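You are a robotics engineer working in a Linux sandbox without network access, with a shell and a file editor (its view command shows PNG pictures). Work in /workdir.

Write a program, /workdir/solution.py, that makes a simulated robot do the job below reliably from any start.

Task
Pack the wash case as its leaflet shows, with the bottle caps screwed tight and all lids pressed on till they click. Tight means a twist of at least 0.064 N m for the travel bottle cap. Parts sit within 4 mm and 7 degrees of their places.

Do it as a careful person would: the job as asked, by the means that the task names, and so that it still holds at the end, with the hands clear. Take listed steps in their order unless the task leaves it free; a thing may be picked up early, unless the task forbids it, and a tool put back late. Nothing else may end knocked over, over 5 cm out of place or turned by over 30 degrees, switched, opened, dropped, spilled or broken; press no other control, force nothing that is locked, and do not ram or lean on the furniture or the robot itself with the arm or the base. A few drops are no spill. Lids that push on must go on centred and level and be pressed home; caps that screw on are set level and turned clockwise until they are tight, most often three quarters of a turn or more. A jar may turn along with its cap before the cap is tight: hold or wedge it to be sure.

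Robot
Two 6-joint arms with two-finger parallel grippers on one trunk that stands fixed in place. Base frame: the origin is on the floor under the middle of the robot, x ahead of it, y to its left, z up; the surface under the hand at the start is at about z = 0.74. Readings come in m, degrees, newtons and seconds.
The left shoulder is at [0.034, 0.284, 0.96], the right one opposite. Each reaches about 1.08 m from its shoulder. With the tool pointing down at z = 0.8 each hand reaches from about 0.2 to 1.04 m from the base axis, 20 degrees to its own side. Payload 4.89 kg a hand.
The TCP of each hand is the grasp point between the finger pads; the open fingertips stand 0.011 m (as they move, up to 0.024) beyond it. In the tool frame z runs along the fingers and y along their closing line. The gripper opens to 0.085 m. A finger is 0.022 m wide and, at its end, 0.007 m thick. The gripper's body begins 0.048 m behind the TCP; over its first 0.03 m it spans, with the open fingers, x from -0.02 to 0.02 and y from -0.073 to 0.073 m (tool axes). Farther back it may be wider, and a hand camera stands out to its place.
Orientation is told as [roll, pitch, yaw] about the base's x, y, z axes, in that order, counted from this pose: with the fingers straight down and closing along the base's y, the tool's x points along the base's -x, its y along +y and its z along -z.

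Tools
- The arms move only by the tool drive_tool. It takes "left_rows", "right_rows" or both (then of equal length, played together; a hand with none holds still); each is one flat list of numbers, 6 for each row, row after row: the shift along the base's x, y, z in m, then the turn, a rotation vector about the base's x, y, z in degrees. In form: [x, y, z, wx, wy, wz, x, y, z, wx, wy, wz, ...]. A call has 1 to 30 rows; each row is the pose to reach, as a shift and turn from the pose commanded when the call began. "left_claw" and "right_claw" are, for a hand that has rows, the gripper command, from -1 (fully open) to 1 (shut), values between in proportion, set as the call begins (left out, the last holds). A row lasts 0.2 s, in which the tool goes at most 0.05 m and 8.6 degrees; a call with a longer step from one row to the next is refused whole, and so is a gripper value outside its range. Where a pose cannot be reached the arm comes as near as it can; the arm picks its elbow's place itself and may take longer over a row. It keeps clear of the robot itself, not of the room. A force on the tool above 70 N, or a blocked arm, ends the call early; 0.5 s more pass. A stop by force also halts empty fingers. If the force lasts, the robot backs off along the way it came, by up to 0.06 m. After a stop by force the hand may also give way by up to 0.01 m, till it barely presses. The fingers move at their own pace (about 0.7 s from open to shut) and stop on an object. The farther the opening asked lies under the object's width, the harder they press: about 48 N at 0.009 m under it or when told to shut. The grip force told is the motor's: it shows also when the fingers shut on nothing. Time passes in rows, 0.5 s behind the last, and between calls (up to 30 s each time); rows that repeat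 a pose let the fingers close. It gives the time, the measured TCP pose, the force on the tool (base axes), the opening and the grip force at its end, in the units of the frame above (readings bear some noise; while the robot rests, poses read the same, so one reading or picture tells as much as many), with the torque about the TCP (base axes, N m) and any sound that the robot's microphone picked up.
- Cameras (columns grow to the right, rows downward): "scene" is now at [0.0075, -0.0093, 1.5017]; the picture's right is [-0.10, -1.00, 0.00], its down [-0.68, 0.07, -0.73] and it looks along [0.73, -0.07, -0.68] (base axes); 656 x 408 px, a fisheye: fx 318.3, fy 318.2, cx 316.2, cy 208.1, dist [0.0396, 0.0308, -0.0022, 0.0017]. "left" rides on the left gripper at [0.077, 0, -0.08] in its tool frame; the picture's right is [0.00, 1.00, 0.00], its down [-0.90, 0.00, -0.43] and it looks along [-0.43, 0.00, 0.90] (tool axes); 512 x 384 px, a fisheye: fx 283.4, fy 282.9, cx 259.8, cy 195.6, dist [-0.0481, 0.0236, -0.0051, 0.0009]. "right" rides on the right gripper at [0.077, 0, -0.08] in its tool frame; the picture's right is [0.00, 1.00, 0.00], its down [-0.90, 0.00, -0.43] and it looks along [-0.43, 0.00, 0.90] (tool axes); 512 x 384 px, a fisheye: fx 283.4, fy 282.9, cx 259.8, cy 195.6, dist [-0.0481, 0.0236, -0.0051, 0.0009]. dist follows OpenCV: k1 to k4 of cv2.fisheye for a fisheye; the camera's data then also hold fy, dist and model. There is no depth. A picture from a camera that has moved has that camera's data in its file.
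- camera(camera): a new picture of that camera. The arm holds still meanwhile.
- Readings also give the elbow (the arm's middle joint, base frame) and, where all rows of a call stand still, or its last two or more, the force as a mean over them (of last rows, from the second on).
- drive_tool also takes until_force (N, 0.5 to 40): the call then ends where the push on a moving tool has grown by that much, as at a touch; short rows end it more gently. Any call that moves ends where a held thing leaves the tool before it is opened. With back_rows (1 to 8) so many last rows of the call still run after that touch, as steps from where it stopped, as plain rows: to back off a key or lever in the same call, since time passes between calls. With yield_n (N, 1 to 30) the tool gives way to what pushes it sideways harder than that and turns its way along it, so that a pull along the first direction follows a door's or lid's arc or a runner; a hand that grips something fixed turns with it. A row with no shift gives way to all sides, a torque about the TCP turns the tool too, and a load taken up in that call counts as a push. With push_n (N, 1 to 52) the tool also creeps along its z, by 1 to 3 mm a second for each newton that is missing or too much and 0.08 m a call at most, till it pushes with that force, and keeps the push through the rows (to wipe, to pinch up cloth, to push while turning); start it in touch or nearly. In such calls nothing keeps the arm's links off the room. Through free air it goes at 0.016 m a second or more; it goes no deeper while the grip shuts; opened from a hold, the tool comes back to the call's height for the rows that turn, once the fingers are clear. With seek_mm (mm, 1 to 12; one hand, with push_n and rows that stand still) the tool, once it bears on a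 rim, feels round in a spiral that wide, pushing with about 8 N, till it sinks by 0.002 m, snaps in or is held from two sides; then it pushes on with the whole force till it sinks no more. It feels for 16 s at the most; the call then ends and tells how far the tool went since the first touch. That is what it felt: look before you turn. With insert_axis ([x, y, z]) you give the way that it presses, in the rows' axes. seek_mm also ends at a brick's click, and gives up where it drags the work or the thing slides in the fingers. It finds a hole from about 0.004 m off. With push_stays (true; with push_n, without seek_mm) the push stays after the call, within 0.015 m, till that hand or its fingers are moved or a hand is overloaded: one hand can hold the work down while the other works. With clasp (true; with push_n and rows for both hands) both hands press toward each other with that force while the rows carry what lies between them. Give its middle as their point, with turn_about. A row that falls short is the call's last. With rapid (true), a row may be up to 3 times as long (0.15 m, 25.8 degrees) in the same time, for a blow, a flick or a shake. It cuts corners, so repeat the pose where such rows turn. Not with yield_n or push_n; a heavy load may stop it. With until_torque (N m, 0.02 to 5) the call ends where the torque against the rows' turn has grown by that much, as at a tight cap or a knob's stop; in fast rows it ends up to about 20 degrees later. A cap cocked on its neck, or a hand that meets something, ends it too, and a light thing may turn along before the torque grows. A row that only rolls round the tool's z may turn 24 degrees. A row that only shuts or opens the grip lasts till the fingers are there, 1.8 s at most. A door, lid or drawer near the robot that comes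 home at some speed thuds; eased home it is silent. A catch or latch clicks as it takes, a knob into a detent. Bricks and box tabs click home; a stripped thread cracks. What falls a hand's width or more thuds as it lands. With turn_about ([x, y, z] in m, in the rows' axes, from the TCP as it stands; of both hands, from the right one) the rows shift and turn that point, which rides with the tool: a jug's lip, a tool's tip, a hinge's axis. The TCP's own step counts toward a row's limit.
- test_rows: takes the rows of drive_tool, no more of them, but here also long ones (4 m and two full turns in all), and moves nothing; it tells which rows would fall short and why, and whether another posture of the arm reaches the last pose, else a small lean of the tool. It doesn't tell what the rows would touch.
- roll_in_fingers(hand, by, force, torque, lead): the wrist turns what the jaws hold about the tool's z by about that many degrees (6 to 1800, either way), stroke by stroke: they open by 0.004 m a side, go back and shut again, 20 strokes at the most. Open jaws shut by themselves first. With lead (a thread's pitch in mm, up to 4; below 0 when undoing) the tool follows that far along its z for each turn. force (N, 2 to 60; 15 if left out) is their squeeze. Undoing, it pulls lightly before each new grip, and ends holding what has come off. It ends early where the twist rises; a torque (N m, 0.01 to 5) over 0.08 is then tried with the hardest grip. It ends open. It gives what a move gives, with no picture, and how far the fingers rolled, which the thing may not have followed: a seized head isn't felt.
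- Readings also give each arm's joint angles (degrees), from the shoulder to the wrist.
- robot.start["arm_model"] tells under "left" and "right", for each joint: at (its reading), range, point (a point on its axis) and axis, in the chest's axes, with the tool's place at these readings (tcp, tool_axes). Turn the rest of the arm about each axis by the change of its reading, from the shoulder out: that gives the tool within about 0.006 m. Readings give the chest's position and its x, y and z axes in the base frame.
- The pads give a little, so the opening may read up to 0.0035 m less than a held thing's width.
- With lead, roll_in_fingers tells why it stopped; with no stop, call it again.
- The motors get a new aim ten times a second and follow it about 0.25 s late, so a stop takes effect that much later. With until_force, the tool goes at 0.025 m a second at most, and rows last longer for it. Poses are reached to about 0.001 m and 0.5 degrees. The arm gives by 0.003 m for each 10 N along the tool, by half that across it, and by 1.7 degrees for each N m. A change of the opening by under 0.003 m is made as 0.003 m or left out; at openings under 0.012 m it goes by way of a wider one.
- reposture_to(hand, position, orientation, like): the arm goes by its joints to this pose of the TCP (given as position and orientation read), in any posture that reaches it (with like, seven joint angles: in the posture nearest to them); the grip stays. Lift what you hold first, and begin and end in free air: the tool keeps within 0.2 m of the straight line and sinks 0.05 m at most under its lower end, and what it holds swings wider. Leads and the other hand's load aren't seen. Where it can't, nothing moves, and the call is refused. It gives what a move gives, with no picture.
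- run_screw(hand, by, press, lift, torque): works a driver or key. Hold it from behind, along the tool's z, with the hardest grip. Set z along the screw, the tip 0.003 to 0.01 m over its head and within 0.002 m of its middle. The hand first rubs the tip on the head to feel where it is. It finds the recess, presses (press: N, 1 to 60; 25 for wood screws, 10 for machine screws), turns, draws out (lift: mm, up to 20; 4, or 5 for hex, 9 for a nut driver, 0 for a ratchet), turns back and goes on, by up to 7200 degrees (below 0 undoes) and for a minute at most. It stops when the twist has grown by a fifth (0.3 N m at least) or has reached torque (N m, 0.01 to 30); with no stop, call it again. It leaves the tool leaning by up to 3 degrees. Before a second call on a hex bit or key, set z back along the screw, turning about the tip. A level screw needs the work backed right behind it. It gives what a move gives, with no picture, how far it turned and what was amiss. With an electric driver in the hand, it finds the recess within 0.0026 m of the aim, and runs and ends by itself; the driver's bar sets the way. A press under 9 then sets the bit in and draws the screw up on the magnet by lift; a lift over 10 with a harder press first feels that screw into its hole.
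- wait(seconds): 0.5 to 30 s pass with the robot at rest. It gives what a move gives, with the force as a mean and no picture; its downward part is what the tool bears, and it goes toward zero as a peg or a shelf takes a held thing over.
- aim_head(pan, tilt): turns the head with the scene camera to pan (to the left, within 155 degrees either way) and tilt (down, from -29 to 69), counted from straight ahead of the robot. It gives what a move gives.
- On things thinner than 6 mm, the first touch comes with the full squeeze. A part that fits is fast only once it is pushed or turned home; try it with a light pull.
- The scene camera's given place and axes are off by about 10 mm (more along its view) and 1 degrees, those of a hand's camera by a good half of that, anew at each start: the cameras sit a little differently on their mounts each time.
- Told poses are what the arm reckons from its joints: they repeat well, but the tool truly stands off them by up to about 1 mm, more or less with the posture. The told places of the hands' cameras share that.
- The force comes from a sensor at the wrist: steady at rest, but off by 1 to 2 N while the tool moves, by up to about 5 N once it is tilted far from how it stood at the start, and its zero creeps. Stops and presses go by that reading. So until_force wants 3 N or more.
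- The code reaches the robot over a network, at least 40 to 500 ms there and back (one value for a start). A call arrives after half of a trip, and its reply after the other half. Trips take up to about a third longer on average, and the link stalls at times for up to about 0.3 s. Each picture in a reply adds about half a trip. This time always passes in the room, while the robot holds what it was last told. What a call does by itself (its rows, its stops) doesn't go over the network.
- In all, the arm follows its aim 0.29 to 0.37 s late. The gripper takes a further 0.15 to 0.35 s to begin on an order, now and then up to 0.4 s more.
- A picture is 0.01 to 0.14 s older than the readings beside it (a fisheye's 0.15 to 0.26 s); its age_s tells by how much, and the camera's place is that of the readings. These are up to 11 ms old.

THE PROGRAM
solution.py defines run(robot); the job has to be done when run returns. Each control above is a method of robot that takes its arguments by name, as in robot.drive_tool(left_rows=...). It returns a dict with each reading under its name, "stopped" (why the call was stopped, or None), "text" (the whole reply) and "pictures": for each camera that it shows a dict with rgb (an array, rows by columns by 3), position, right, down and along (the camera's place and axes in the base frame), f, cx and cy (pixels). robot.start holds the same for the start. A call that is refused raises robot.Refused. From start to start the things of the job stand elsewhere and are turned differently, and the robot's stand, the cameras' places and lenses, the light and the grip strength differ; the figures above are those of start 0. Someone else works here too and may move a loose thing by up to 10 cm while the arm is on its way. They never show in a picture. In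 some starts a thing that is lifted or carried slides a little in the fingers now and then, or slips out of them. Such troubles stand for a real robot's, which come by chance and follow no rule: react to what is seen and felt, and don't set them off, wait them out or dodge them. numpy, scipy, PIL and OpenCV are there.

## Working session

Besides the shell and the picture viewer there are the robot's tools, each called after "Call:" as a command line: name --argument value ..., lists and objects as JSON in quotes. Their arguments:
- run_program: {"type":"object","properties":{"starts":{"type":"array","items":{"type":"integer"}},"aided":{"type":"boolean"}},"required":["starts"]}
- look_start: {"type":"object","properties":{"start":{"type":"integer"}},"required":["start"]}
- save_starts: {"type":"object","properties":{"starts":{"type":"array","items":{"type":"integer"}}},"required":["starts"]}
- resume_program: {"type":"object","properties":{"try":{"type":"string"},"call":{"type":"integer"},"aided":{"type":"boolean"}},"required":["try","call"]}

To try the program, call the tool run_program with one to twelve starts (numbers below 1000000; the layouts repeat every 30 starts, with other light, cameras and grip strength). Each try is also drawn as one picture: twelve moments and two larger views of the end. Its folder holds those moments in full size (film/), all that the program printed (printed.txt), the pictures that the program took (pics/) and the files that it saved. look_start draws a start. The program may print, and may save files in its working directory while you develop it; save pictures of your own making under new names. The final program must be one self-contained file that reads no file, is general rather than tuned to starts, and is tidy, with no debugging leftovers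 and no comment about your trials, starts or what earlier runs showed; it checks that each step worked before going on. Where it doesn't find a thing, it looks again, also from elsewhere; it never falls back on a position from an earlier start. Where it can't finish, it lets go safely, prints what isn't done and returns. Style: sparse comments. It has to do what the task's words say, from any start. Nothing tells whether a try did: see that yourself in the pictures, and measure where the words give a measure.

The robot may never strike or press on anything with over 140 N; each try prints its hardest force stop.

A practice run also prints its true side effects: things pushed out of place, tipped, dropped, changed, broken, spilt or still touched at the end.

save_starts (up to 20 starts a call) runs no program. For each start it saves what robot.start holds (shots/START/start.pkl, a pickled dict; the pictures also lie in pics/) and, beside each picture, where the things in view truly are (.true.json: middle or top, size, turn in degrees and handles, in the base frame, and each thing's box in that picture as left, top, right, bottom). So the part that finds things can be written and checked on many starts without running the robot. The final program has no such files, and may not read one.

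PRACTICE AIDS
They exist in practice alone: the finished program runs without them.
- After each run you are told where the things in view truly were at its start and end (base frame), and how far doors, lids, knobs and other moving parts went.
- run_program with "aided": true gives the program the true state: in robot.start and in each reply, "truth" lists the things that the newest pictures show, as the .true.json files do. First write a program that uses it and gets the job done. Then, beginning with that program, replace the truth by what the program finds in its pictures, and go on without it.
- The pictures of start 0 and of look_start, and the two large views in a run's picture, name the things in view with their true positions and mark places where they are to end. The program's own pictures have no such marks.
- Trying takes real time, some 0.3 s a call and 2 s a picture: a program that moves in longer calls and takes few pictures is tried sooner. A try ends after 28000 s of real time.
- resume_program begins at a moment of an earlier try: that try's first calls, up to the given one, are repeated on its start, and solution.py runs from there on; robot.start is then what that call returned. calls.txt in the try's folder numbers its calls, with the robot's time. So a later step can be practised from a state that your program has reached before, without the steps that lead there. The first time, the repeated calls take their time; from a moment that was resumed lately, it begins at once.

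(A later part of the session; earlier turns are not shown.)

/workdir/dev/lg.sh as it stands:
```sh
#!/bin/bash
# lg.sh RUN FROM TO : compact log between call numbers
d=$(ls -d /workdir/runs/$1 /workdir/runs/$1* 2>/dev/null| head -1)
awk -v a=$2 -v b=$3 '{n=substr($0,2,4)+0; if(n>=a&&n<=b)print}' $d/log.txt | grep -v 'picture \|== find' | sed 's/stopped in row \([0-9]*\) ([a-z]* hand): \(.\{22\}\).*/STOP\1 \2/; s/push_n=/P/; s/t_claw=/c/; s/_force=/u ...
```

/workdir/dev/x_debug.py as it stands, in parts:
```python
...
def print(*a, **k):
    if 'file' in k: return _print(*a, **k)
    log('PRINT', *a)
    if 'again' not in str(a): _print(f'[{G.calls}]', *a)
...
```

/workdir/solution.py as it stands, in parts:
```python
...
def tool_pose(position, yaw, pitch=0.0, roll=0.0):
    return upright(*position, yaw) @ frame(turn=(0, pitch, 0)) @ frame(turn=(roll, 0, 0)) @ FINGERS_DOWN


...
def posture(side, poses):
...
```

```bash
cd /workdir; ls; ls dev; cmp solution.py dev/final_v2.py && echo same; cd dev; ./lg.sh 048_start160 136 154
```

```text
dev
lay.py
lay2.py
pics
runs
shots
solution.py
start0
b1.pkl
b1.py
b2.py
b3.py
b4.py
ba.py
build.sh
c1.pkl
c2.pkl
cam.py
carries.pkl
cfg.json
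col0.py
conf.py
data.py
e1.py
e10.py
e11.py
e12.py
e13.py
e14.py
e15.py
e16.py
e17.py
e2.py
e3.py
e4.py
e5.py
e6.py
e7.py
e8.py
e9.py
ed.py
endoff.py
ev.sh
fake.py
fallen.py
final_v1.py
final_v2.py
flip.py
grips.py
h1.pkl
h2.pkl
h3.pkl
held.py
hist.py
ins.py
k0left.npy
kin.py
leaf.py
lg.sh
lib0.py
lib1.py
mont.py
mv.py
o1.txt
o2.txt
r1.py
raw.py
reach.py
reach_bad.pkl
rp.py
scat.py
show.py
sl2.pkl
sl2.py
sl3.py
slides.py
sol.py
src
src_bak1
src_bak2
src_bak3
src_bak4
src_bak5
src_bak6
survey.pkl
t1.py
t10.py
t11.py
t12.py
t13.py
t14.py
t15.py
t16.py
t17.py
t18.py
t19.py
t2.py
t20.py
t21.py
t22.py
t23.py
t24.py
t25.py
t26.py
t27.py
t28.py
t29.py
t3.py
t30.py
t31.py
t4.py
t5.py
t6.py
t7.py
t8.py
t9.py
t_table.py
tables.pkl
tones.pkl
viz.py
x_corner.py
x_debug.py
x_drop.py
x_e1.py
x_lid.py
x_probe.py
x_reach.py
x_seek.py
x_survey.py
same
136 fit wash case give6 115/117=0.94 move [-0.45 -0.31 0.] [0. 0. 0.15]
136 errs wash case:[-0.65 -0.04 -0. 0.23] shampoo bottle:[0.1 -0.63 -24.5] shampoo bottle's cap:[-1.19 0.81 -2.44] soap dish lid:[-2.41 -1.33 -0.2 -0.34]
136 fit shampoo bottle give0.7 21/29=0.62 move [-0.53 -0.3 0.] [0. 0. -0.]
137 l n1 d[1.6 -1.2 0.] w[0.04 0.74 -0.23] -> p [926.9 47.7 878.4] o [-0.5 7.6 135.2] F [-0.1 0.2 -0.3] T [-0.02, -0.06, 0.01] g29.6/29 left hand out of reach, approached as far as the arm can: row 1 
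138 l n4 d[1.6 -1.2 -9.3] w[0.04 0.74 -0.23] uf6 -> p [927.2 47.4 868.5] o [-0.5 7.6 135.2] F [-0.1 -0.2 0.5] T [0.01, -0.01, 0.03] g29.6/30 
139 l n2 d[1.3 -0.9 -0.9] w[0.04 0.74 -0.23] -> p [927.2 47.4 868.5] o [-0.5 7.6 135.2] F [0.1 0. 1.] T [0.0, 0.02, 0.02] g29.6/30 left hand out of reach, approached as far as the arm can: row 1 (row 
140 l n8 d[1.3 -0.9 -6.9] w[0.04 0.74 -0.23] -> p [926.8 47.6 861.5] o [0. 7.1 134.7] F [0.9 0.2 0.3] T [-0.03, 0.06, 0.0] g29.6/30 
141 l n9 d[0. 0. -11.] w[0. 0. -0.] uf5 -> p [927.1 47.1 854.9] o [0. 7. 134.7] F [0.1 0.4 1.6] T [-0.07, 0.03, 0.01] g29.6/30 STOP9 the force on the tool 
141 LOWER shampoo bottle's cap straight felt [0.8 0.2 -0.7] height -2.2
142 l n5 d[0. 0. 0.] w[0. 0. 0.] c0.188 -> p [927.1 47.1 855.] o [0. 7. 134.7] F [0.1 0.3 0.7] T [-0.04, 0.03, 0.02] g34.5/0 
143 l n4 d[0. 0. 37.55] w[0. 0. 0.] -> p [925.7 47.7 872.8] o [-0.1 7.3 134.7] F [0.1 0. -0.4] T [0.01, 0.0, 0.0] g34.5/0 left hand out of reach, approached as far as the arm can: row 2 (row 2: joint 
144 l n1 d[1.4 -0.6 -17.9] w[0.14 0.28 -0.01] uf15 -> p [926.7 47.8 854.8] o [0. 7.1 134.7] F [0. 0. 0.4] T [0.0, -0.01, 0.02] g34.5/0 
144 PRINT the left hand was held up on its way; trying again
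144 == screw shampoo bottle's cap
145 l n2 d[0. 0. 37.6] w[-0. -0. 0.] uf15 -> p [924.8 47.8 873.4] o [0. 7.2 134.7] F [0.5 -0.4 0.1] T [0.04, 0.07, 0.0] g34.5/0 left hand out of reach, approached as far as the arm can: row 2 (row 2: 
146 l n1 d[2.18 -0.49 -18.53] w[0.12 0.12 -0.] uf15 -> p [927.8 47.6 854.8] o [0. 7.1 134.7] F [-0.3 0.4 0.7] T [-0.04, -0.05, 0.02] g34.5/0 
146 PRINT the left hand was held up on its way; trying again
146 == screw shampoo bottle's cap
147 l n2 d[0. 0. 37.62] w[-0. -0. 0.] uf15 -> p [926. 47.9 873.3] o [-0.1 7.3 134.7] F [0. -0.1 0.4] T [0.01, 0.01, 0.01] g34.5/0 left hand out of reach, approached as far as the arm can: row 2 (row 2
148 l n1 d[1.23 -0.5 -18.45] w[0.11 0.25 -0.01] uf15 -> p [926.6 47.7 855.4] o [-0.1 7.3 134.7] F [0. 0. 0.9] T [0.01, 0.02, 0.01] g34.5/0 
148 PRINT the left hand was held up on its way; trying again
148 == screw shampoo bottle's cap
149 l n2 d[0. 0. 37.52] w[-0. 0. 0.] uf15 -> p [924.9 48.9 882.9] o [-0.1 7.4 134.7] F [-0.3 0.3 -0.4] T [-0.05, -0.05, -0.01] g34.5/0 left hand out of reach, approached as far as the arm can: row 2 (
150 l n22 d[0.37 -3.33 9.5] w[29.22 -5.05 -107.41] uf15 c-0.0353 -> p [925.3 45.2 892.3] o [-0.1 -17.8 25.3] F [-1.6 0. -0.6] T [0.02, -0.22, -0.04] g44.5/0 
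151 fit wash case give6 117/120=0.94 move [-2.15 0.04 0.] [0. 0. -0.4]
151 errs wash case:[-1.8 -0.01 -0. -0.17] soap dish lid:[-2.41 -1.33 -0.2 -0.34]
151 fit shampoo bottle's cap give0.7 87/90=0.92 move [-0.6 0.29 0.] [0. 0. -0.]
152 l n10 d[-3.05 -0.04 -37.42] w[0.05 -0.04 -0.42] uf7 -> p [922.4 45.6 855.] o [-0.1 -17.8 24.8] F [-0.9 -0.1 -0.1] T [0.02, -0.12, -0.03] g44.5/0 
153 l n5 d[0. 0. 0.] w[0. 0. 0.] c1 -> p [922.4 45.6 855.1] o [-0.1 -17.8 24.8] F [-0.8 -0.2 0.] T [0.03, -0.12, -0.03] g29.6/31 
154 l n6 d[0. 0. 0.] w[0. 0. 0.] P20 -> p [922.9 45.1 854.3] o [-0.5 -18.7 24.9] F [-1.6 0.6 18.5] T [0.16, -0.21, -0.02] g29.6/31 
```

```bash
cd /workdir/dev; ./lg.sh 048_start160 118 137 | cut -c1-330; cat src/40_arm.py
```

```text
118 errs wash case:[-1.54 0.08 -0. 0.01] soap dish lid:[-2.41 -1.33 -0.2 -0.34]
119 l n1 d[1.01 0.12 0.] w[-0. 0. -0.03] -> p [841.4 319.6 892.2] o [0. 12. 0.1] F [0.8 -0.6 1.2] T [0.08, 0.08, -0.01] g43.9/0 
120 l n22 d[0.06 0.12 -95.7] w[0. -0. -0.03] uf7 -> p [841.8 319.8 796.3] o [0. 12. 0.1] F [0.6 -0.6 0.9] T [0.09, 0.07, 0.01] g43.9/0 
121 errs wash case:[-1.54 0.08 -0. 0.01] soap dish lid:[-2.41 -1.33 -0.2 -0.34]
122 l n1 d[-0.02 -0.05 0.] w[-0. 0. -0.03] -> p [841.8 319.8 796.3] o [0. 12. 0.1] F [0.7 -0.8 0.7] T [0.12, 0.08, 0.01] g43.9/0 
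123 l n7 d[-0.05 0.03 -24.86] w[0. -0. -0.03] uf7 -> p [842. 320.1 771.6] o [0. 12. 0.1] F [0.5 -0.2 1.4] T [0.04, 0.03, 0.02] g43.9/0 
124 errs wash case:[-1.54 0.08 -0. 0.01] soap dish lid:[-2.41 -1.33 -0.2 -0.34]
125 l n5 d[0. 0. 0.] w[0. 0. 0.] c0.482 -> p [842. 320.2 771.7] o [0. 12. -0.2] F [0.8 -0.3 1.5] T [0.04, 0.08, 0.02] g29.6/30 
126 == place left
127 l n30 d[84.8 -270.93 108.18] w[-0. 0. 134.78] -> p [926.6 49.3 879.1] o [0.1 12. 134.7] F [-0.1 0.5 0.1] T [-0.08, 0.01, 0.0] g29.6/29 
128 l n3 d[-0. -0. 0.5] w[0. 0. -0.] -> p [926.8 49.6 880.2] o [0.1 12. 134.7] F [0.2 0.1 0.2] T [-0.02, 0.03, 0.0] g29.6/30 
129 SLID? [-0.24 -0. 2.25] [-0. 4.95 0.]
129 fit wash case give6 111/112=0.95 move [0.35 0.18 0.] [0. 0. 0.07]
129 errs wash case:[-1.2 0.26 -0. 0.08] shampoo bottle's cap:[-1.18 1.23 -2.54] soap dish lid:[-2.41 -1.33 -0.2 -0.34]
129 fit shampoo bottle give0.7 27/27=0.84 move [0.16 -0.33 0.] [0. 0. -0.]
130 l n1 d[2.23 -1.83 0.] w[3.53 3.47 0.11] -> p [927.7 48. 880.] o [-0.1 8. 134.7] F [-0.1 0. 0.] T [-0.01, -0.02, 0.02] g29.6/30 
131 l n5 d[0.34 -0.19 -11.04] w[0.18 0.22 0.05] uf6 -> p [927.1 48.2 869.2] o [-0.1 8. 134.7] F [0. -0.5 0.5] T [0.07, 0.01, 0.03] g29.6/30 
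132 l n2 d[1.74 -0.83 -1.6] w[0.6 0.74 0.17] -> p [927. 48.2 868.] o [0.2 7.6 134.7] F [-0.3 0. 0.5] T [-0.01, -0.03, 0.0] g29.6/30 
133 l n8 d[1.84 -0.83 -6.4] w[0.53 0.25 0.21] -> p [927.6 47.9 863.1] o [-0.3 7.4 135.2] F [0.1 0.5 3.9] T [-0.08, -0.04, -0.01] g29.6/30 
134 l n9 d[0. 0. -11.] w[-0. -0. -0.] uf5 -> p [928.6 47.5 862.] o [-0.4 7.5 135.2] F [0.1 0. -0.4] T [0.0, 0.01, 0.0] g29.6/30 STOP5 the force on the tool 
134 LOWER shampoo bottle's cap straight felt [0.4 0.5 3.4] height 4.9
135 l n5 d[0. 0. 16.] w[-0. -0. 0.] -> p [926.9 47.7 878.4] o [-0.5 7.6 135.2] F [0.1 0.2 -0.5] T [-0.03, -0.03, 0.0] g29.6/29 
136 fit wash case give6 115/117=0.94 move [-0.45 -0.31 0.] [0. 0. 0.15]
136 errs wash case:[-0.65 -0.04 -0. 0.23] shampoo bottle:[0.1 -0.63 -24.5] shampoo bottle's cap:[-1.19 0.81 -2.44] soap dish lid:[-2.41 -1.33 -0.2 -0.34]
136 fit shampoo bottle give0.7 21/29=0.62 move [-0.53 -0.3 0.] [0. 0. -0.]
137 l n1 d[1.6 -1.2 0.] w[0.04 0.74 -0.23] -> p [926.9 47.7 878.4] o [-0.5 7.6 135.2] F [-0.1 0.2 -0.3] T [-0.02, -0.06, 0.01] g29.6/29 left hand out of reach, approached as far as the arm can: row 1 
# ---------------------------------------------------------------- the arm and the gripper

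def tip_reach(opening):
    """How far the fingertips stand beyond the TCP."""
    return np.sqrt(0.0575 ** 2 - (opening / 2 - 0.0055) ** 2) - 0.033


def link(sections, spacing):
    """Surface points of a bar through sections (half width in x, y from, y to, z), all in mm."""
    sections = np.array(sections, float)
    points = []
    for start, end in zip(sections, sections[1:]):
        for half, inner, outer, z in np.linspace(start, end, int(np.abs(end - start).max() / spacing) + 2):
            points += [(x, y, z) for x in np.linspace(-half, half, int(2 * half / spacing) + 2) for y in (inner, outer)]
    return MM * np.array(points)


@lru_cache(maxsize=None)
def gripper(opening):
    """The gripper's convex pieces as point clouds in the tool frame."""
    pad, tip = opening / 2 / MM, tip_reach(opening) / MM
    elbow = 73 - 0.0021 * (85 - 2 * pad) ** 2
    finger = [link([(11, pad, pad + 7.5, tip), (11, pad, pad + 7.5, tip - 38)], 7),
              link([(7.5, pad + 7, pad + 13, tip - 6), (7.5, pad + 7, pad + 13, tip - 40)], 8),
              link([(18, pad + 2, pad + 14, tip - 38), (16, pad + 1, pad + 31, tip - 45),
                    (15, pad + 18, pad + 33, tip - 54)], 9),
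              link([(15, pad + 18, pad + 33, tip - 54), (15, elbow - 18, elbow, tip - 92)], 15),
              link([(20, pad + 1, pad + 15, tip - 44), (20, 6, 21, -75)], 20)]
    palm = link([(16, -18, 18, -48), (20, -42, 42, -78)], 16)
    return finger + [piece * (1, -1, 1) for piece in finger] + [palm]


# The hand's body, its camera and the block opposite, as spheres in the tool frame.
HAND_SPHERES = MM * np.array([(0, 0, -125, 46), (0, 0, -165, 44), (0, 0, -205, 44), (78, 0, -96, 21),
                              (52, 0, -110, 12), (-42, 0, -92, 21), (-42, 0, -108, 21)])
ARM_RADIUS = 0.062


def grasp(hold, turn, tilt):
    """The tool's pose in the frame of a part that it grips, tilted about the closing line."""
    slant = np.radians(min(abs(tilt), 90))
    height = hold.tips + 10 * np.cos(slant) + 11 * np.sin(slant)
    return (upright(0, hold.aside * MM, height * MM) @ tool_pose((0, 0, 0), hold.yaw + turn, tilt)
            @ frame((0, 0, 10 * MM - tip_reach(hold.width * MM))))


@lru_cache(maxsize=None)
def pad(opening):
    """Points all over the face of one finger, in the tool frame."""
    x, back = np.meshgrid(np.linspace(-11, 11, 15) * MM, np.linspace(0, 36, 25) * MM)
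    return np.c_[x.ravel(), np.full(x.size, opening / 2), tip_reach(opening) - back.ravel()]


@dataclass
class Posture:
    """What the arm does for each of some tool poses; the excess tells how far that is beyond its limits."""
    excess: np.ndarray
    bend: np.ndarray
    wrist: np.ndarray
    yaw: np.ndarray
    joints: np.ndarray


def posture(side, poses):
    axis, across = poses[..., :3, 2], poses[..., :3, 0]
    base = np.array([0.06, 0.42 * side, 0.96])
    outer = poses[..., :3, 3] - 0.2422 * axis
    span = outer - base
    heading = (np.arctan2(span[..., 1], span[..., 0])
               + side * np.arcsin(np.minimum(0.134 / norm(span[..., :2]), 1)))
    ahead = np.stack([np.cos(heading), np.sin(heading), 0 * heading], -1)
    normal = np.cross(UP, ahead)
    middle_axis = unit(np.cross(axis, normal))
    inner = outer - 0.1 * middle_axis
    out, up = dot(inner - base, ahead), inner[..., 2] - base[2]
    bend = np.arccos(np.clip((out ** 2 + up ** 2 - 0.425 ** 2 - 0.392 ** 2) / (2 * 0.425 * 0.392), -1, 1))
    shoulder = np.arctan2(out, up) - np.arctan2(0.392 * np.sin(bend), 0.425 + 0.392 * np.cos(bend))
    elbow = base + 0.425 * (np.sin(shoulder)[..., None] * ahead + np.cos(shoulder)[..., None] * UP)
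    forearm_end = inner + 0.134 * side * normal
    wrist = np.degrees(np.arctan2(dot(np.cross(middle_axis, across), axis), -dot(middle_axis, across)))
    yaw = np.degrees(np.arctan2(-across[..., 1], -across[..., 0]))
    yaw = wrist + np.degrees(heading) + wrap(yaw - wrist - np.degrees(heading))
    bend = np.degrees(bend)
    inwards = side * dot(axis, normal)
    excess = np.max([14 - bend, bend - 135, np.abs(wrist) - 168, 150 * (inwards - 0.74), -150 * (inwards + 0.92)], 0)
    joints = np.stack([outer, inner, forearm_end, (2 * forearm_end + elbow) / 3, elbow], -2)
    return Posture(excess, bend, wrist, yaw, joints)


def spheres(side, poses, opening, load=None, every=1):
    """Middles, for each tool pose, and radii of spheres that stand for the arm, the hand and what it holds."""
    points = np.vstack(gripper(opening) + ([] if load is None else [load]))[::every]
    joints = posture(side, poses).joints
    radii = np.r_[np.zeros(len(points)), HAND_SPHERES[:, 3], np.full(joints.shape[-2], ARM_RADIUS)]
    return np.concatenate([put(poses, np.vstack([points, HAND_SPHERES[:, :3]])), joints], -2), radii
```

```bash
cd /workdir; ls runs | tail -15; grep -n "out of reach" runs/048_start160/printed.txt | cut -c1-600 | head -20
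```

```text
047_start226
047_start227
047_start232
048_start160
048_start194
048_start213
048_start226
048_start241
048_start242
048_start244
048_start245
048_start246
048_start248
048_start251
048_start252
```

```bash
cd /workdir; ls runs/048_start160 | head; grep -o "out of reach[^\"]\{0,400\}" -r runs/048_start160/* 2>/dev/null | cut -c1-600 | head -20; cat dev/lg.sh
```

```text
calls.txt
end_truth.pkl
film
film.png
log.txt
pics
printed.txt
solution.py
state102.pkl
state194.pkl
runs/048_start160/log.txt:out of reach, approached as far as the arm can: row 1 (row 1: joint 3 at its end (1 is at the shoulder); short by 0.003 m and 1.0 degrees)
runs/048_start160/log.txt:out of reach, approached as far as the arm can: row 1 (row 1: joint 3 at its end (1 is at the shoulder); short by 0.004 m and 1.0 degrees)
runs/048_start160/log.txt:out of reach, approached as far as the arm can: row 2 (row 2: joint 3 at its end (1 is at the shoulder); short by 0.019 m and 0.0 degrees)
runs/048_start160/log.txt:out of reach, approached as far as the arm can: row 2 (row 2: joint 3 at its end (1 is at the shoulder); short by 0.019 m and 0.0 degrees)
runs/048_start160/log.txt:out of reach, approached as far as the arm can: row 2 (row 2: joint 3 at its end (1 is at the shoulder); short by 0.019 m and 0.0 degrees)
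runs/048_start160/log.txt:out of reach, approached as far as the arm can: row 2 (row 2: joint 3 at its end (1 is at the shoulder); short by 0.01 m and 0.0 degrees)
#!/bin/bash
# lg.sh RUN FROM TO : compact log between call numbers
d=$(ls -d /workdir/runs/$1 /workdir/runs/$1* 2>/dev/null| head -1)
awk -v a=$2 -v b=$3 '{n=substr($0,2,4)+0; if(n>=a&&n<=b)print}' $d/log.txt | grep -v 'picture \|== find' | sed 's/stopped in row \([0-9]*\) ([a-z]* hand): \(.\{22\}\).*/STOP\1 \2/; s/push_n=/P/; s/t_claw=/c/; s/_force=/uf/; s/torque=/ut/; s/  */ /g; s/\[ /[/g; s/ \]/]/g; s/^\[\([0-9]*\) [0-9.]*\]/\1/' | grep -v "${4:-zzzz}" | cut -c1-200
```

```bash
cd /workdir/dev; cat src/50_hand.py
```

```text
# ---------------------------------------------------------------- moving a hand

# Metres of way that a metre of each position and a degree of each angle count for.
WORTH = np.array([1, 1, 1, 0.0015, 0.0015, 0.0015])
LOWER_HALF = unit(np.array([(x - 1, y - 1, -z) for x, y, z in np.ndindex(3, 3, 2)]))


def rows_along(way, step):
    """Tool poses along a way given in coordinates, at most a step or the turn of a row apart."""
    change = np.diff(way, axis=0)
    rows = np.maximum(norm(change[:, :3]) / step, (np.abs(change[:, 3]) + norm(change[:, 4:])) / 8.2)
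    run = np.r_[0, np.cumsum(rows + 1e-9)]
    marks = np.linspace(0, run[-1], int(run[-1]) + 2)[1:]
    return [tool_pose(row[:3], *row[3:]) for row in np.stack([np.interp(marks, run, axis) for axis in way.T], -1)]


def cheapest_way(nodes, rates, start, end):
    """A smoothed chain of neighbouring nodes of a lattice that has a cost per metre at each; None if there is none."""
    number = np.arange(rates.size).reshape(rates.shape)
    start, end, rates = number[start], number[end], rates.flatten()
    rates[[start, end]] = 1
    padded = np.pad(number, 1, constant_values=-1)
    windows = np.lib.stride_tricks.sliding_window_view(padded, (3, 3, 3))[..., 1:, :, :].reshape(rates.size, -1)
    here, there = np.nonzero(windows >= 0)[0], windows[windows >= 0]
    costs = (rates[here] + rates[there]) * (norm((nodes[there] - nodes[here]) * WORTH) + 1e-6)
    graph = csr_matrix((costs, (here, there)), shape=(rates.size,) * 2)
    total, before = csgraph.dijkstra(graph, indices=start, return_predecessors=True)
    if np.isinf(total[end]):
        return None
    chain = [end]
    while chain[0] != start:
        chain.insert(0, before[chain[0]])
    return gaussian_filter1d(nodes[[start] * 3 + chain + [end] * 3], 0.8, axis=0, mode="nearest")


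class Hand:
    """One arm: its readings, the pose it was last told, and moves that keep clear of things."""

    def __init__(self, job, name):
        self.job, self.name, self.side = job, name, 1 if name == "left" else -1
        self.aim = self.pose
        self.mount = self.told_mount = inverse(self.pose) @ told_pose(job.robot.start["pictures"][name])
        self.parking = np.array([0.42, 0.27 * self.side, 1.03])
        self.calibrated = self.parked = self.wary = False

    @property
    def other(self):
        return next(hand for hand in self.job.hands if hand is not self)

    def read(self, key):
        return np.asarray(self.job.reading[f"{self.name}_{key}"], float)

    @property
    def pose(self):
        return tool_pose(self.read("position"), *self.read("orientation")[::-1])

    @property
    def opening(self):
        return round(float(np.clip(self.read("grip_width"), 0, 0.085)), 4)

    @property
    def wrench(self):
        return np.r_[self.read("contact_force"), self.read("ft_torque")]

    @property
    def load(self):
        return next((thing for thing in self.job.world.things if thing.parent is self), None)

    def holds(self, hold):
        return self.read("grasp_force") > 2.5 and abs(self.opening / MM - hold.width) < 4.5

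    def check_grip(self):
        part = self.load
        if part and not self.holds(part.hold):
            part.lose()
            raise Trouble(f"the {part.name} slipped out of the fingers")

    def load_points(self):
        return put(self.load.local, self.load.kind.skin) if self.load else None

    def drive(self, poses, opening=None, free=True, **options):
        """Plays tool poses as rows; tells whether it got through, and a free move without leaning on anything."""
        steps = [(start, end[:3, 3] - start[:3, 3], turn_between(start, end))
                 for start, end in zip([self.aim, *poses], poses)]
        poses = [nudged(start, share * shift, share * turn) for start, shift, turn in steps
                 for share in np.linspace(0, 1, int(max(norm(shift) / 0.048, norm(turn) / 8.4)) + 2)[1:]]
        while poses:
            rows = []
            while poses and len(rows) < 180 and norm(turn_between(self.aim, poses[0])) < 170:
                last = poses.pop(0)
                rows += [*(last[:3, 3] - self.aim[:3, 3]), *turn_between(self.aim, last)]
            order = {f"{self.name}_rows": [float(value) for value in rows], **options}
            if opening is not None:
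                order[f"{self.name}_claw"] = float(np.clip(1 - 2 * opening / 0.085, -1, 1))
            self.job.note(self.job.robot.drive_tool(**order))
            miss, twist = self.pose[:3, 3] - last[:3, 3], turn_between(last, self.pose)
            astray = norm(miss) > 0.015 or norm(twist) > 10 or norm(self.wrench[:3]) > 15
            failed = self.job.reading["stopped"] or free and astray
            self.aim = self.pose if failed else last
            self.check_grip()
            if failed:
                return False
        if free:
            share = 0.3 if norm(miss) < 1.5 * MM and norm(twist) < 1 else 1.0
            self.aim = nudged(self.aim, share * miss, share * twist)
        return True

    def coordinates(self, pose):
        """Position, yaw, pitch and roll, with the yaw counted the way that the wrist's range allows."""
        return np.r_[pose[:3, 3], posture(self.side, pose).yaw, tool_angles(pose)[1:]]

    def between(self, start, goal, step=0.04):
        return rows_along(np.array([self.coordinates(start), self.coordinates(goal)]), step)

    def go(self, goal, step=0.04, rest=0, **options):
        return self.drive(self.between(self.aim, goal, step) + [goal] * rest, **options)

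    def grip(self, opening, free=True):
        self.drive([self.aim] * 5, opening, free)

    def push(self, force, poses=None, **options):
        """Presses straight down; the arm is then told a deeper pose than `aim` till it is free again."""
        return self.drive(poses or [self.aim] * 6, free=False, push_n=force, insert_axis=[0, 0, -1], **options)

    def raised(self, poses, opening, load=None):
        """The poses, lifted till hand and load pass over everything on the table."""
        points, radii = spheres(self.side, poses, opening, load)
        return lifted(poses, np.maximum(self.job.world.skyline() - (points[..., 2] - radii).min(-1), 0))

    def passing(self, poses, relief):
        """The poses at the height for travel: high if empty, and low with a load, so that it cannot fall far."""
        if not self.load or self.job.world.missing():
            return self.raised(poses, self.opening, self.load_points())
        points, radii = spheres(self.side, poses, self.opening, self.load_points())
        balls = radii > 0
        shells = points[:, balls, None] + radii[balls, None, None] * LOWER_HALF
        points = np.concatenate([points[:, ~balls], shells.reshape(len(poses), -1, 3)], 1)
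        return lifted(poses, (relief(points) - points[..., 2]).max(1) + self.load.kind.headroom * MM)

    def route(self, goal):
        """The cheapest way over to the goal, in coordinates, through a lattice of places and stages of the turn."""
        world = self.job.world
        start, end = self.coordinates(self.aim), self.coordinates(goal)
        length, ahead = norm(end[:2] - start[:2]), unit((end[:3] - start[:3] + 1e-9) * (1, 1, 0))
        beyond = np.array([20, 40, 60, 80, 100, 125, 150, 180, 220, 260]) * MM
        along = np.r_[-beyond[::-1], np.linspace(0, length, int(length / 0.02) + 2), length + beyond]
        across = np.r_[-beyond[::-1], 0, beyond]
        places = (along[:, None, None] * ahead + across[:, None] * np.cross(UP, ahead)).reshape(-1, 3)
        relief, nodes, rates, excesses = world.relief(0.015), [], [], []
        for stage in np.linspace(start, end, int(norm(end[3:] - start[3:]) / 15) + 2):
            poses = self.passing(shifted(tool_pose((*start[:2], stage[2]), *stage[3:]), places), relief)
            points, radii = spheres(self.side, poses, self.opening, self.load_points(), every=9)
            rate, excess = world.room_cost(self, poses, points, radii, 4 * MM)
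            if self.load:
                fall = lowest(poses, self.load_points()) - TABLE
                rate += fall / 0.012 + (np.maximum(0.08 - world.edge_gap(poses[:, :3, 3]), 0) / 0.03) ** 2
            nodes.append(np.c_[poses[:, :3, 3], np.tile(stage[3:], (len(poses), 1))])
            rates.append(1 + rate + 20 * np.maximum(excess, 0))
            excesses.append(excess)
        rates, excesses = np.reshape([rates, excesses], (2, -1, len(along), len(across)))
        ends = (0, len(beyond), len(beyond)), (len(rates) - 1, len(along) - len(beyond) - 1, len(beyond))
        rates[excesses > max(excesses[ends[0]], 0)] = np.inf
        way = cheapest_way(np.vstack(nodes), rates, *ends)
        if way is None:
            raise NoWay(f"the {self.name} hand finds no clear way")
        way = np.array([self.coordinates(pose) for pose in
                        self.passing(np.array([self.aim, *rows_along(way, 0.005)]), world.relief(0.009))])
        run = np.r_[0, np.cumsum(norm(np.diff(way * WORTH * (1, 1, 0, 1, 1, 1), axis=0)))]
        way[:, 2] = (way[:, 2] - 1.5 * np.maximum(np.abs(run[:, None] - run) - 0.005, 0)).max(1)
        return way

    def travel(self, goal, opening=None):
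        self.parked = False
        if not self.load:
            self.rise()
        way = self.route(goal)
        up = rows_along(np.array([self.coordinates(self.aim), way[0]]), 0.015)
        over = rows_along(way, 0.016 if self.load else 0.04)
        if self.load:
            goal = lifted(goal, max(over[-1][2, 3] - goal[2, 3], 0))
        down = self.between(over[-1], goal, 0.015)
        self.follow(up + up[-1:] + over + over[-1:] + down + [goal], opening)

    def rise(self, rest=0):
        high = self.raised(self.pose, self.opening)
        goal = lifted(self.aim, high[2, 3] - self.aim[2, 3])
        if high[2, 3] - self.pose[2, 3] > 4 * MM:
            self.follow(self.between(self.aim, goal, 0.02) + [goal] * rest)

    def follow(self, poses, opening=None):
        """Goes through free air; if held up, comes back the same way, and feels its way from then on."""
        way = np.array([self.aim, *poses])
        if not self.drive(poses, opening, **({"until_force": 15} if self.wary else {})):
            self.wary = True
            reached = np.abs(way - self.pose).sum((1, 2)).argmin()
            self.drive(list(way[max(reached - 1, 0)::-1]), until_force=15)
            raise Trouble(f"the {self.name} hand was held up on its way")

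    def park(self):
        if not self.parked:
            spots = np.array([tool_pose((x, y * self.side, 1.03), 0)
                              for x, y in ((0.42, 0.27), (0.36, 0.22), (0.42, 0.2), (0.3, 0.18))])
            spot = spots[self.job.world.crowding(self, spots, 0.085).argmin()]
            self.travel(spot)
            self.parking, self.parked = spot[:3, 3], True

    def viewpoint(self, target, distance, turn=0, slant=0):
        """A free pose from which the camera sees the target from about this side and distance."""
        outward = unit((target - (0.06, 0.42 * self.side, 0)) * (1, 1, 0))
        heading = np.degrees(np.arctan2(outward[1], outward[0]))
        eye = np.array([0.077, 0, -0.08]) + distance * unit(np.array([-0.22, 0, 1]))
        options = np.array([(swing, lean) for swing in (0, 20, -20, 40, -40, 70, -70)
                            for lean in range(0, 56 - slant, 8)])
        poses = np.array([frame(target, lean * np.cross(outward, UP))
                          @ tool_pose((0, 0, 0), heading + turn + swing, -slant) @ frame(-eye)
                          for swing, lean in options])
        poses = self.raised(poses, self.opening, self.load_points())
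        cost = self.job.world.crowding(self, poses, self.opening, self.load_points())
        cost += (options[:, 0] / 40) ** 2 + (options[:, 1] / 25) ** 2
        return poses[cost.argmin()] if cost.min() < 12 else None

    def picture(self):
        return View(self.job.robot.camera(camera=self.name)["pictures"][self.name], self)
```

```bash
cd /workdir/dev; cat > t32.py <<'E'
import sys; sys.path.insert(0,'/workdir'); sys.dont_write_bytecode=True
from solution import *
for z in (0.855,0.868,0.873,0.878,0.883,0.892):
    for p in (7,7.3,12):
        P=tool_pose((0.927,0.0475,z),134.7,p,0)
        q=posture(1,P); print(z,p,round(float(q.bend),1),round(float(q.excess),1),end=' | ')
    print()
E
python3 t32.py; grep -c "out of reach" ../runs/04[4-8]*/log.txt | grep -v ':0'; grep -h "held up" ../runs/0[34]*/printed.txt | sort | uniq -c; grep -l "held up" ../runs/0[34]*/printed.txt
```

```text
0.855 7 3.3 10.7 | 0.855 7.3 7.1 6.9 | 0.855 12 25.5 -11.5 | 
0.868 7 0.0 14.0 | 0.868 7.3 0.0 14.0 | 0.868 12 24.2 -10.2 | 
0.873 7 0.0 14.0 | 0.873 7.3 0.0 14.0 | 0.873 12 23.7 -9.7 | 
0.878 7 0.0 14.0 | 0.878 7.3 0.0 14.0 | 0.878 12 23.1 -9.1 | 
0.883 7 0.0 14.0 | 0.883 7.3 0.0 14.0 | 0.883 12 22.5 -8.5 | 
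0.892 7 0.0 14.0 | 0.892 7.3 0.0 14.0 | 0.892 12 21.2 -7.2 | 
../runs/048_start160/log.txt:6
```

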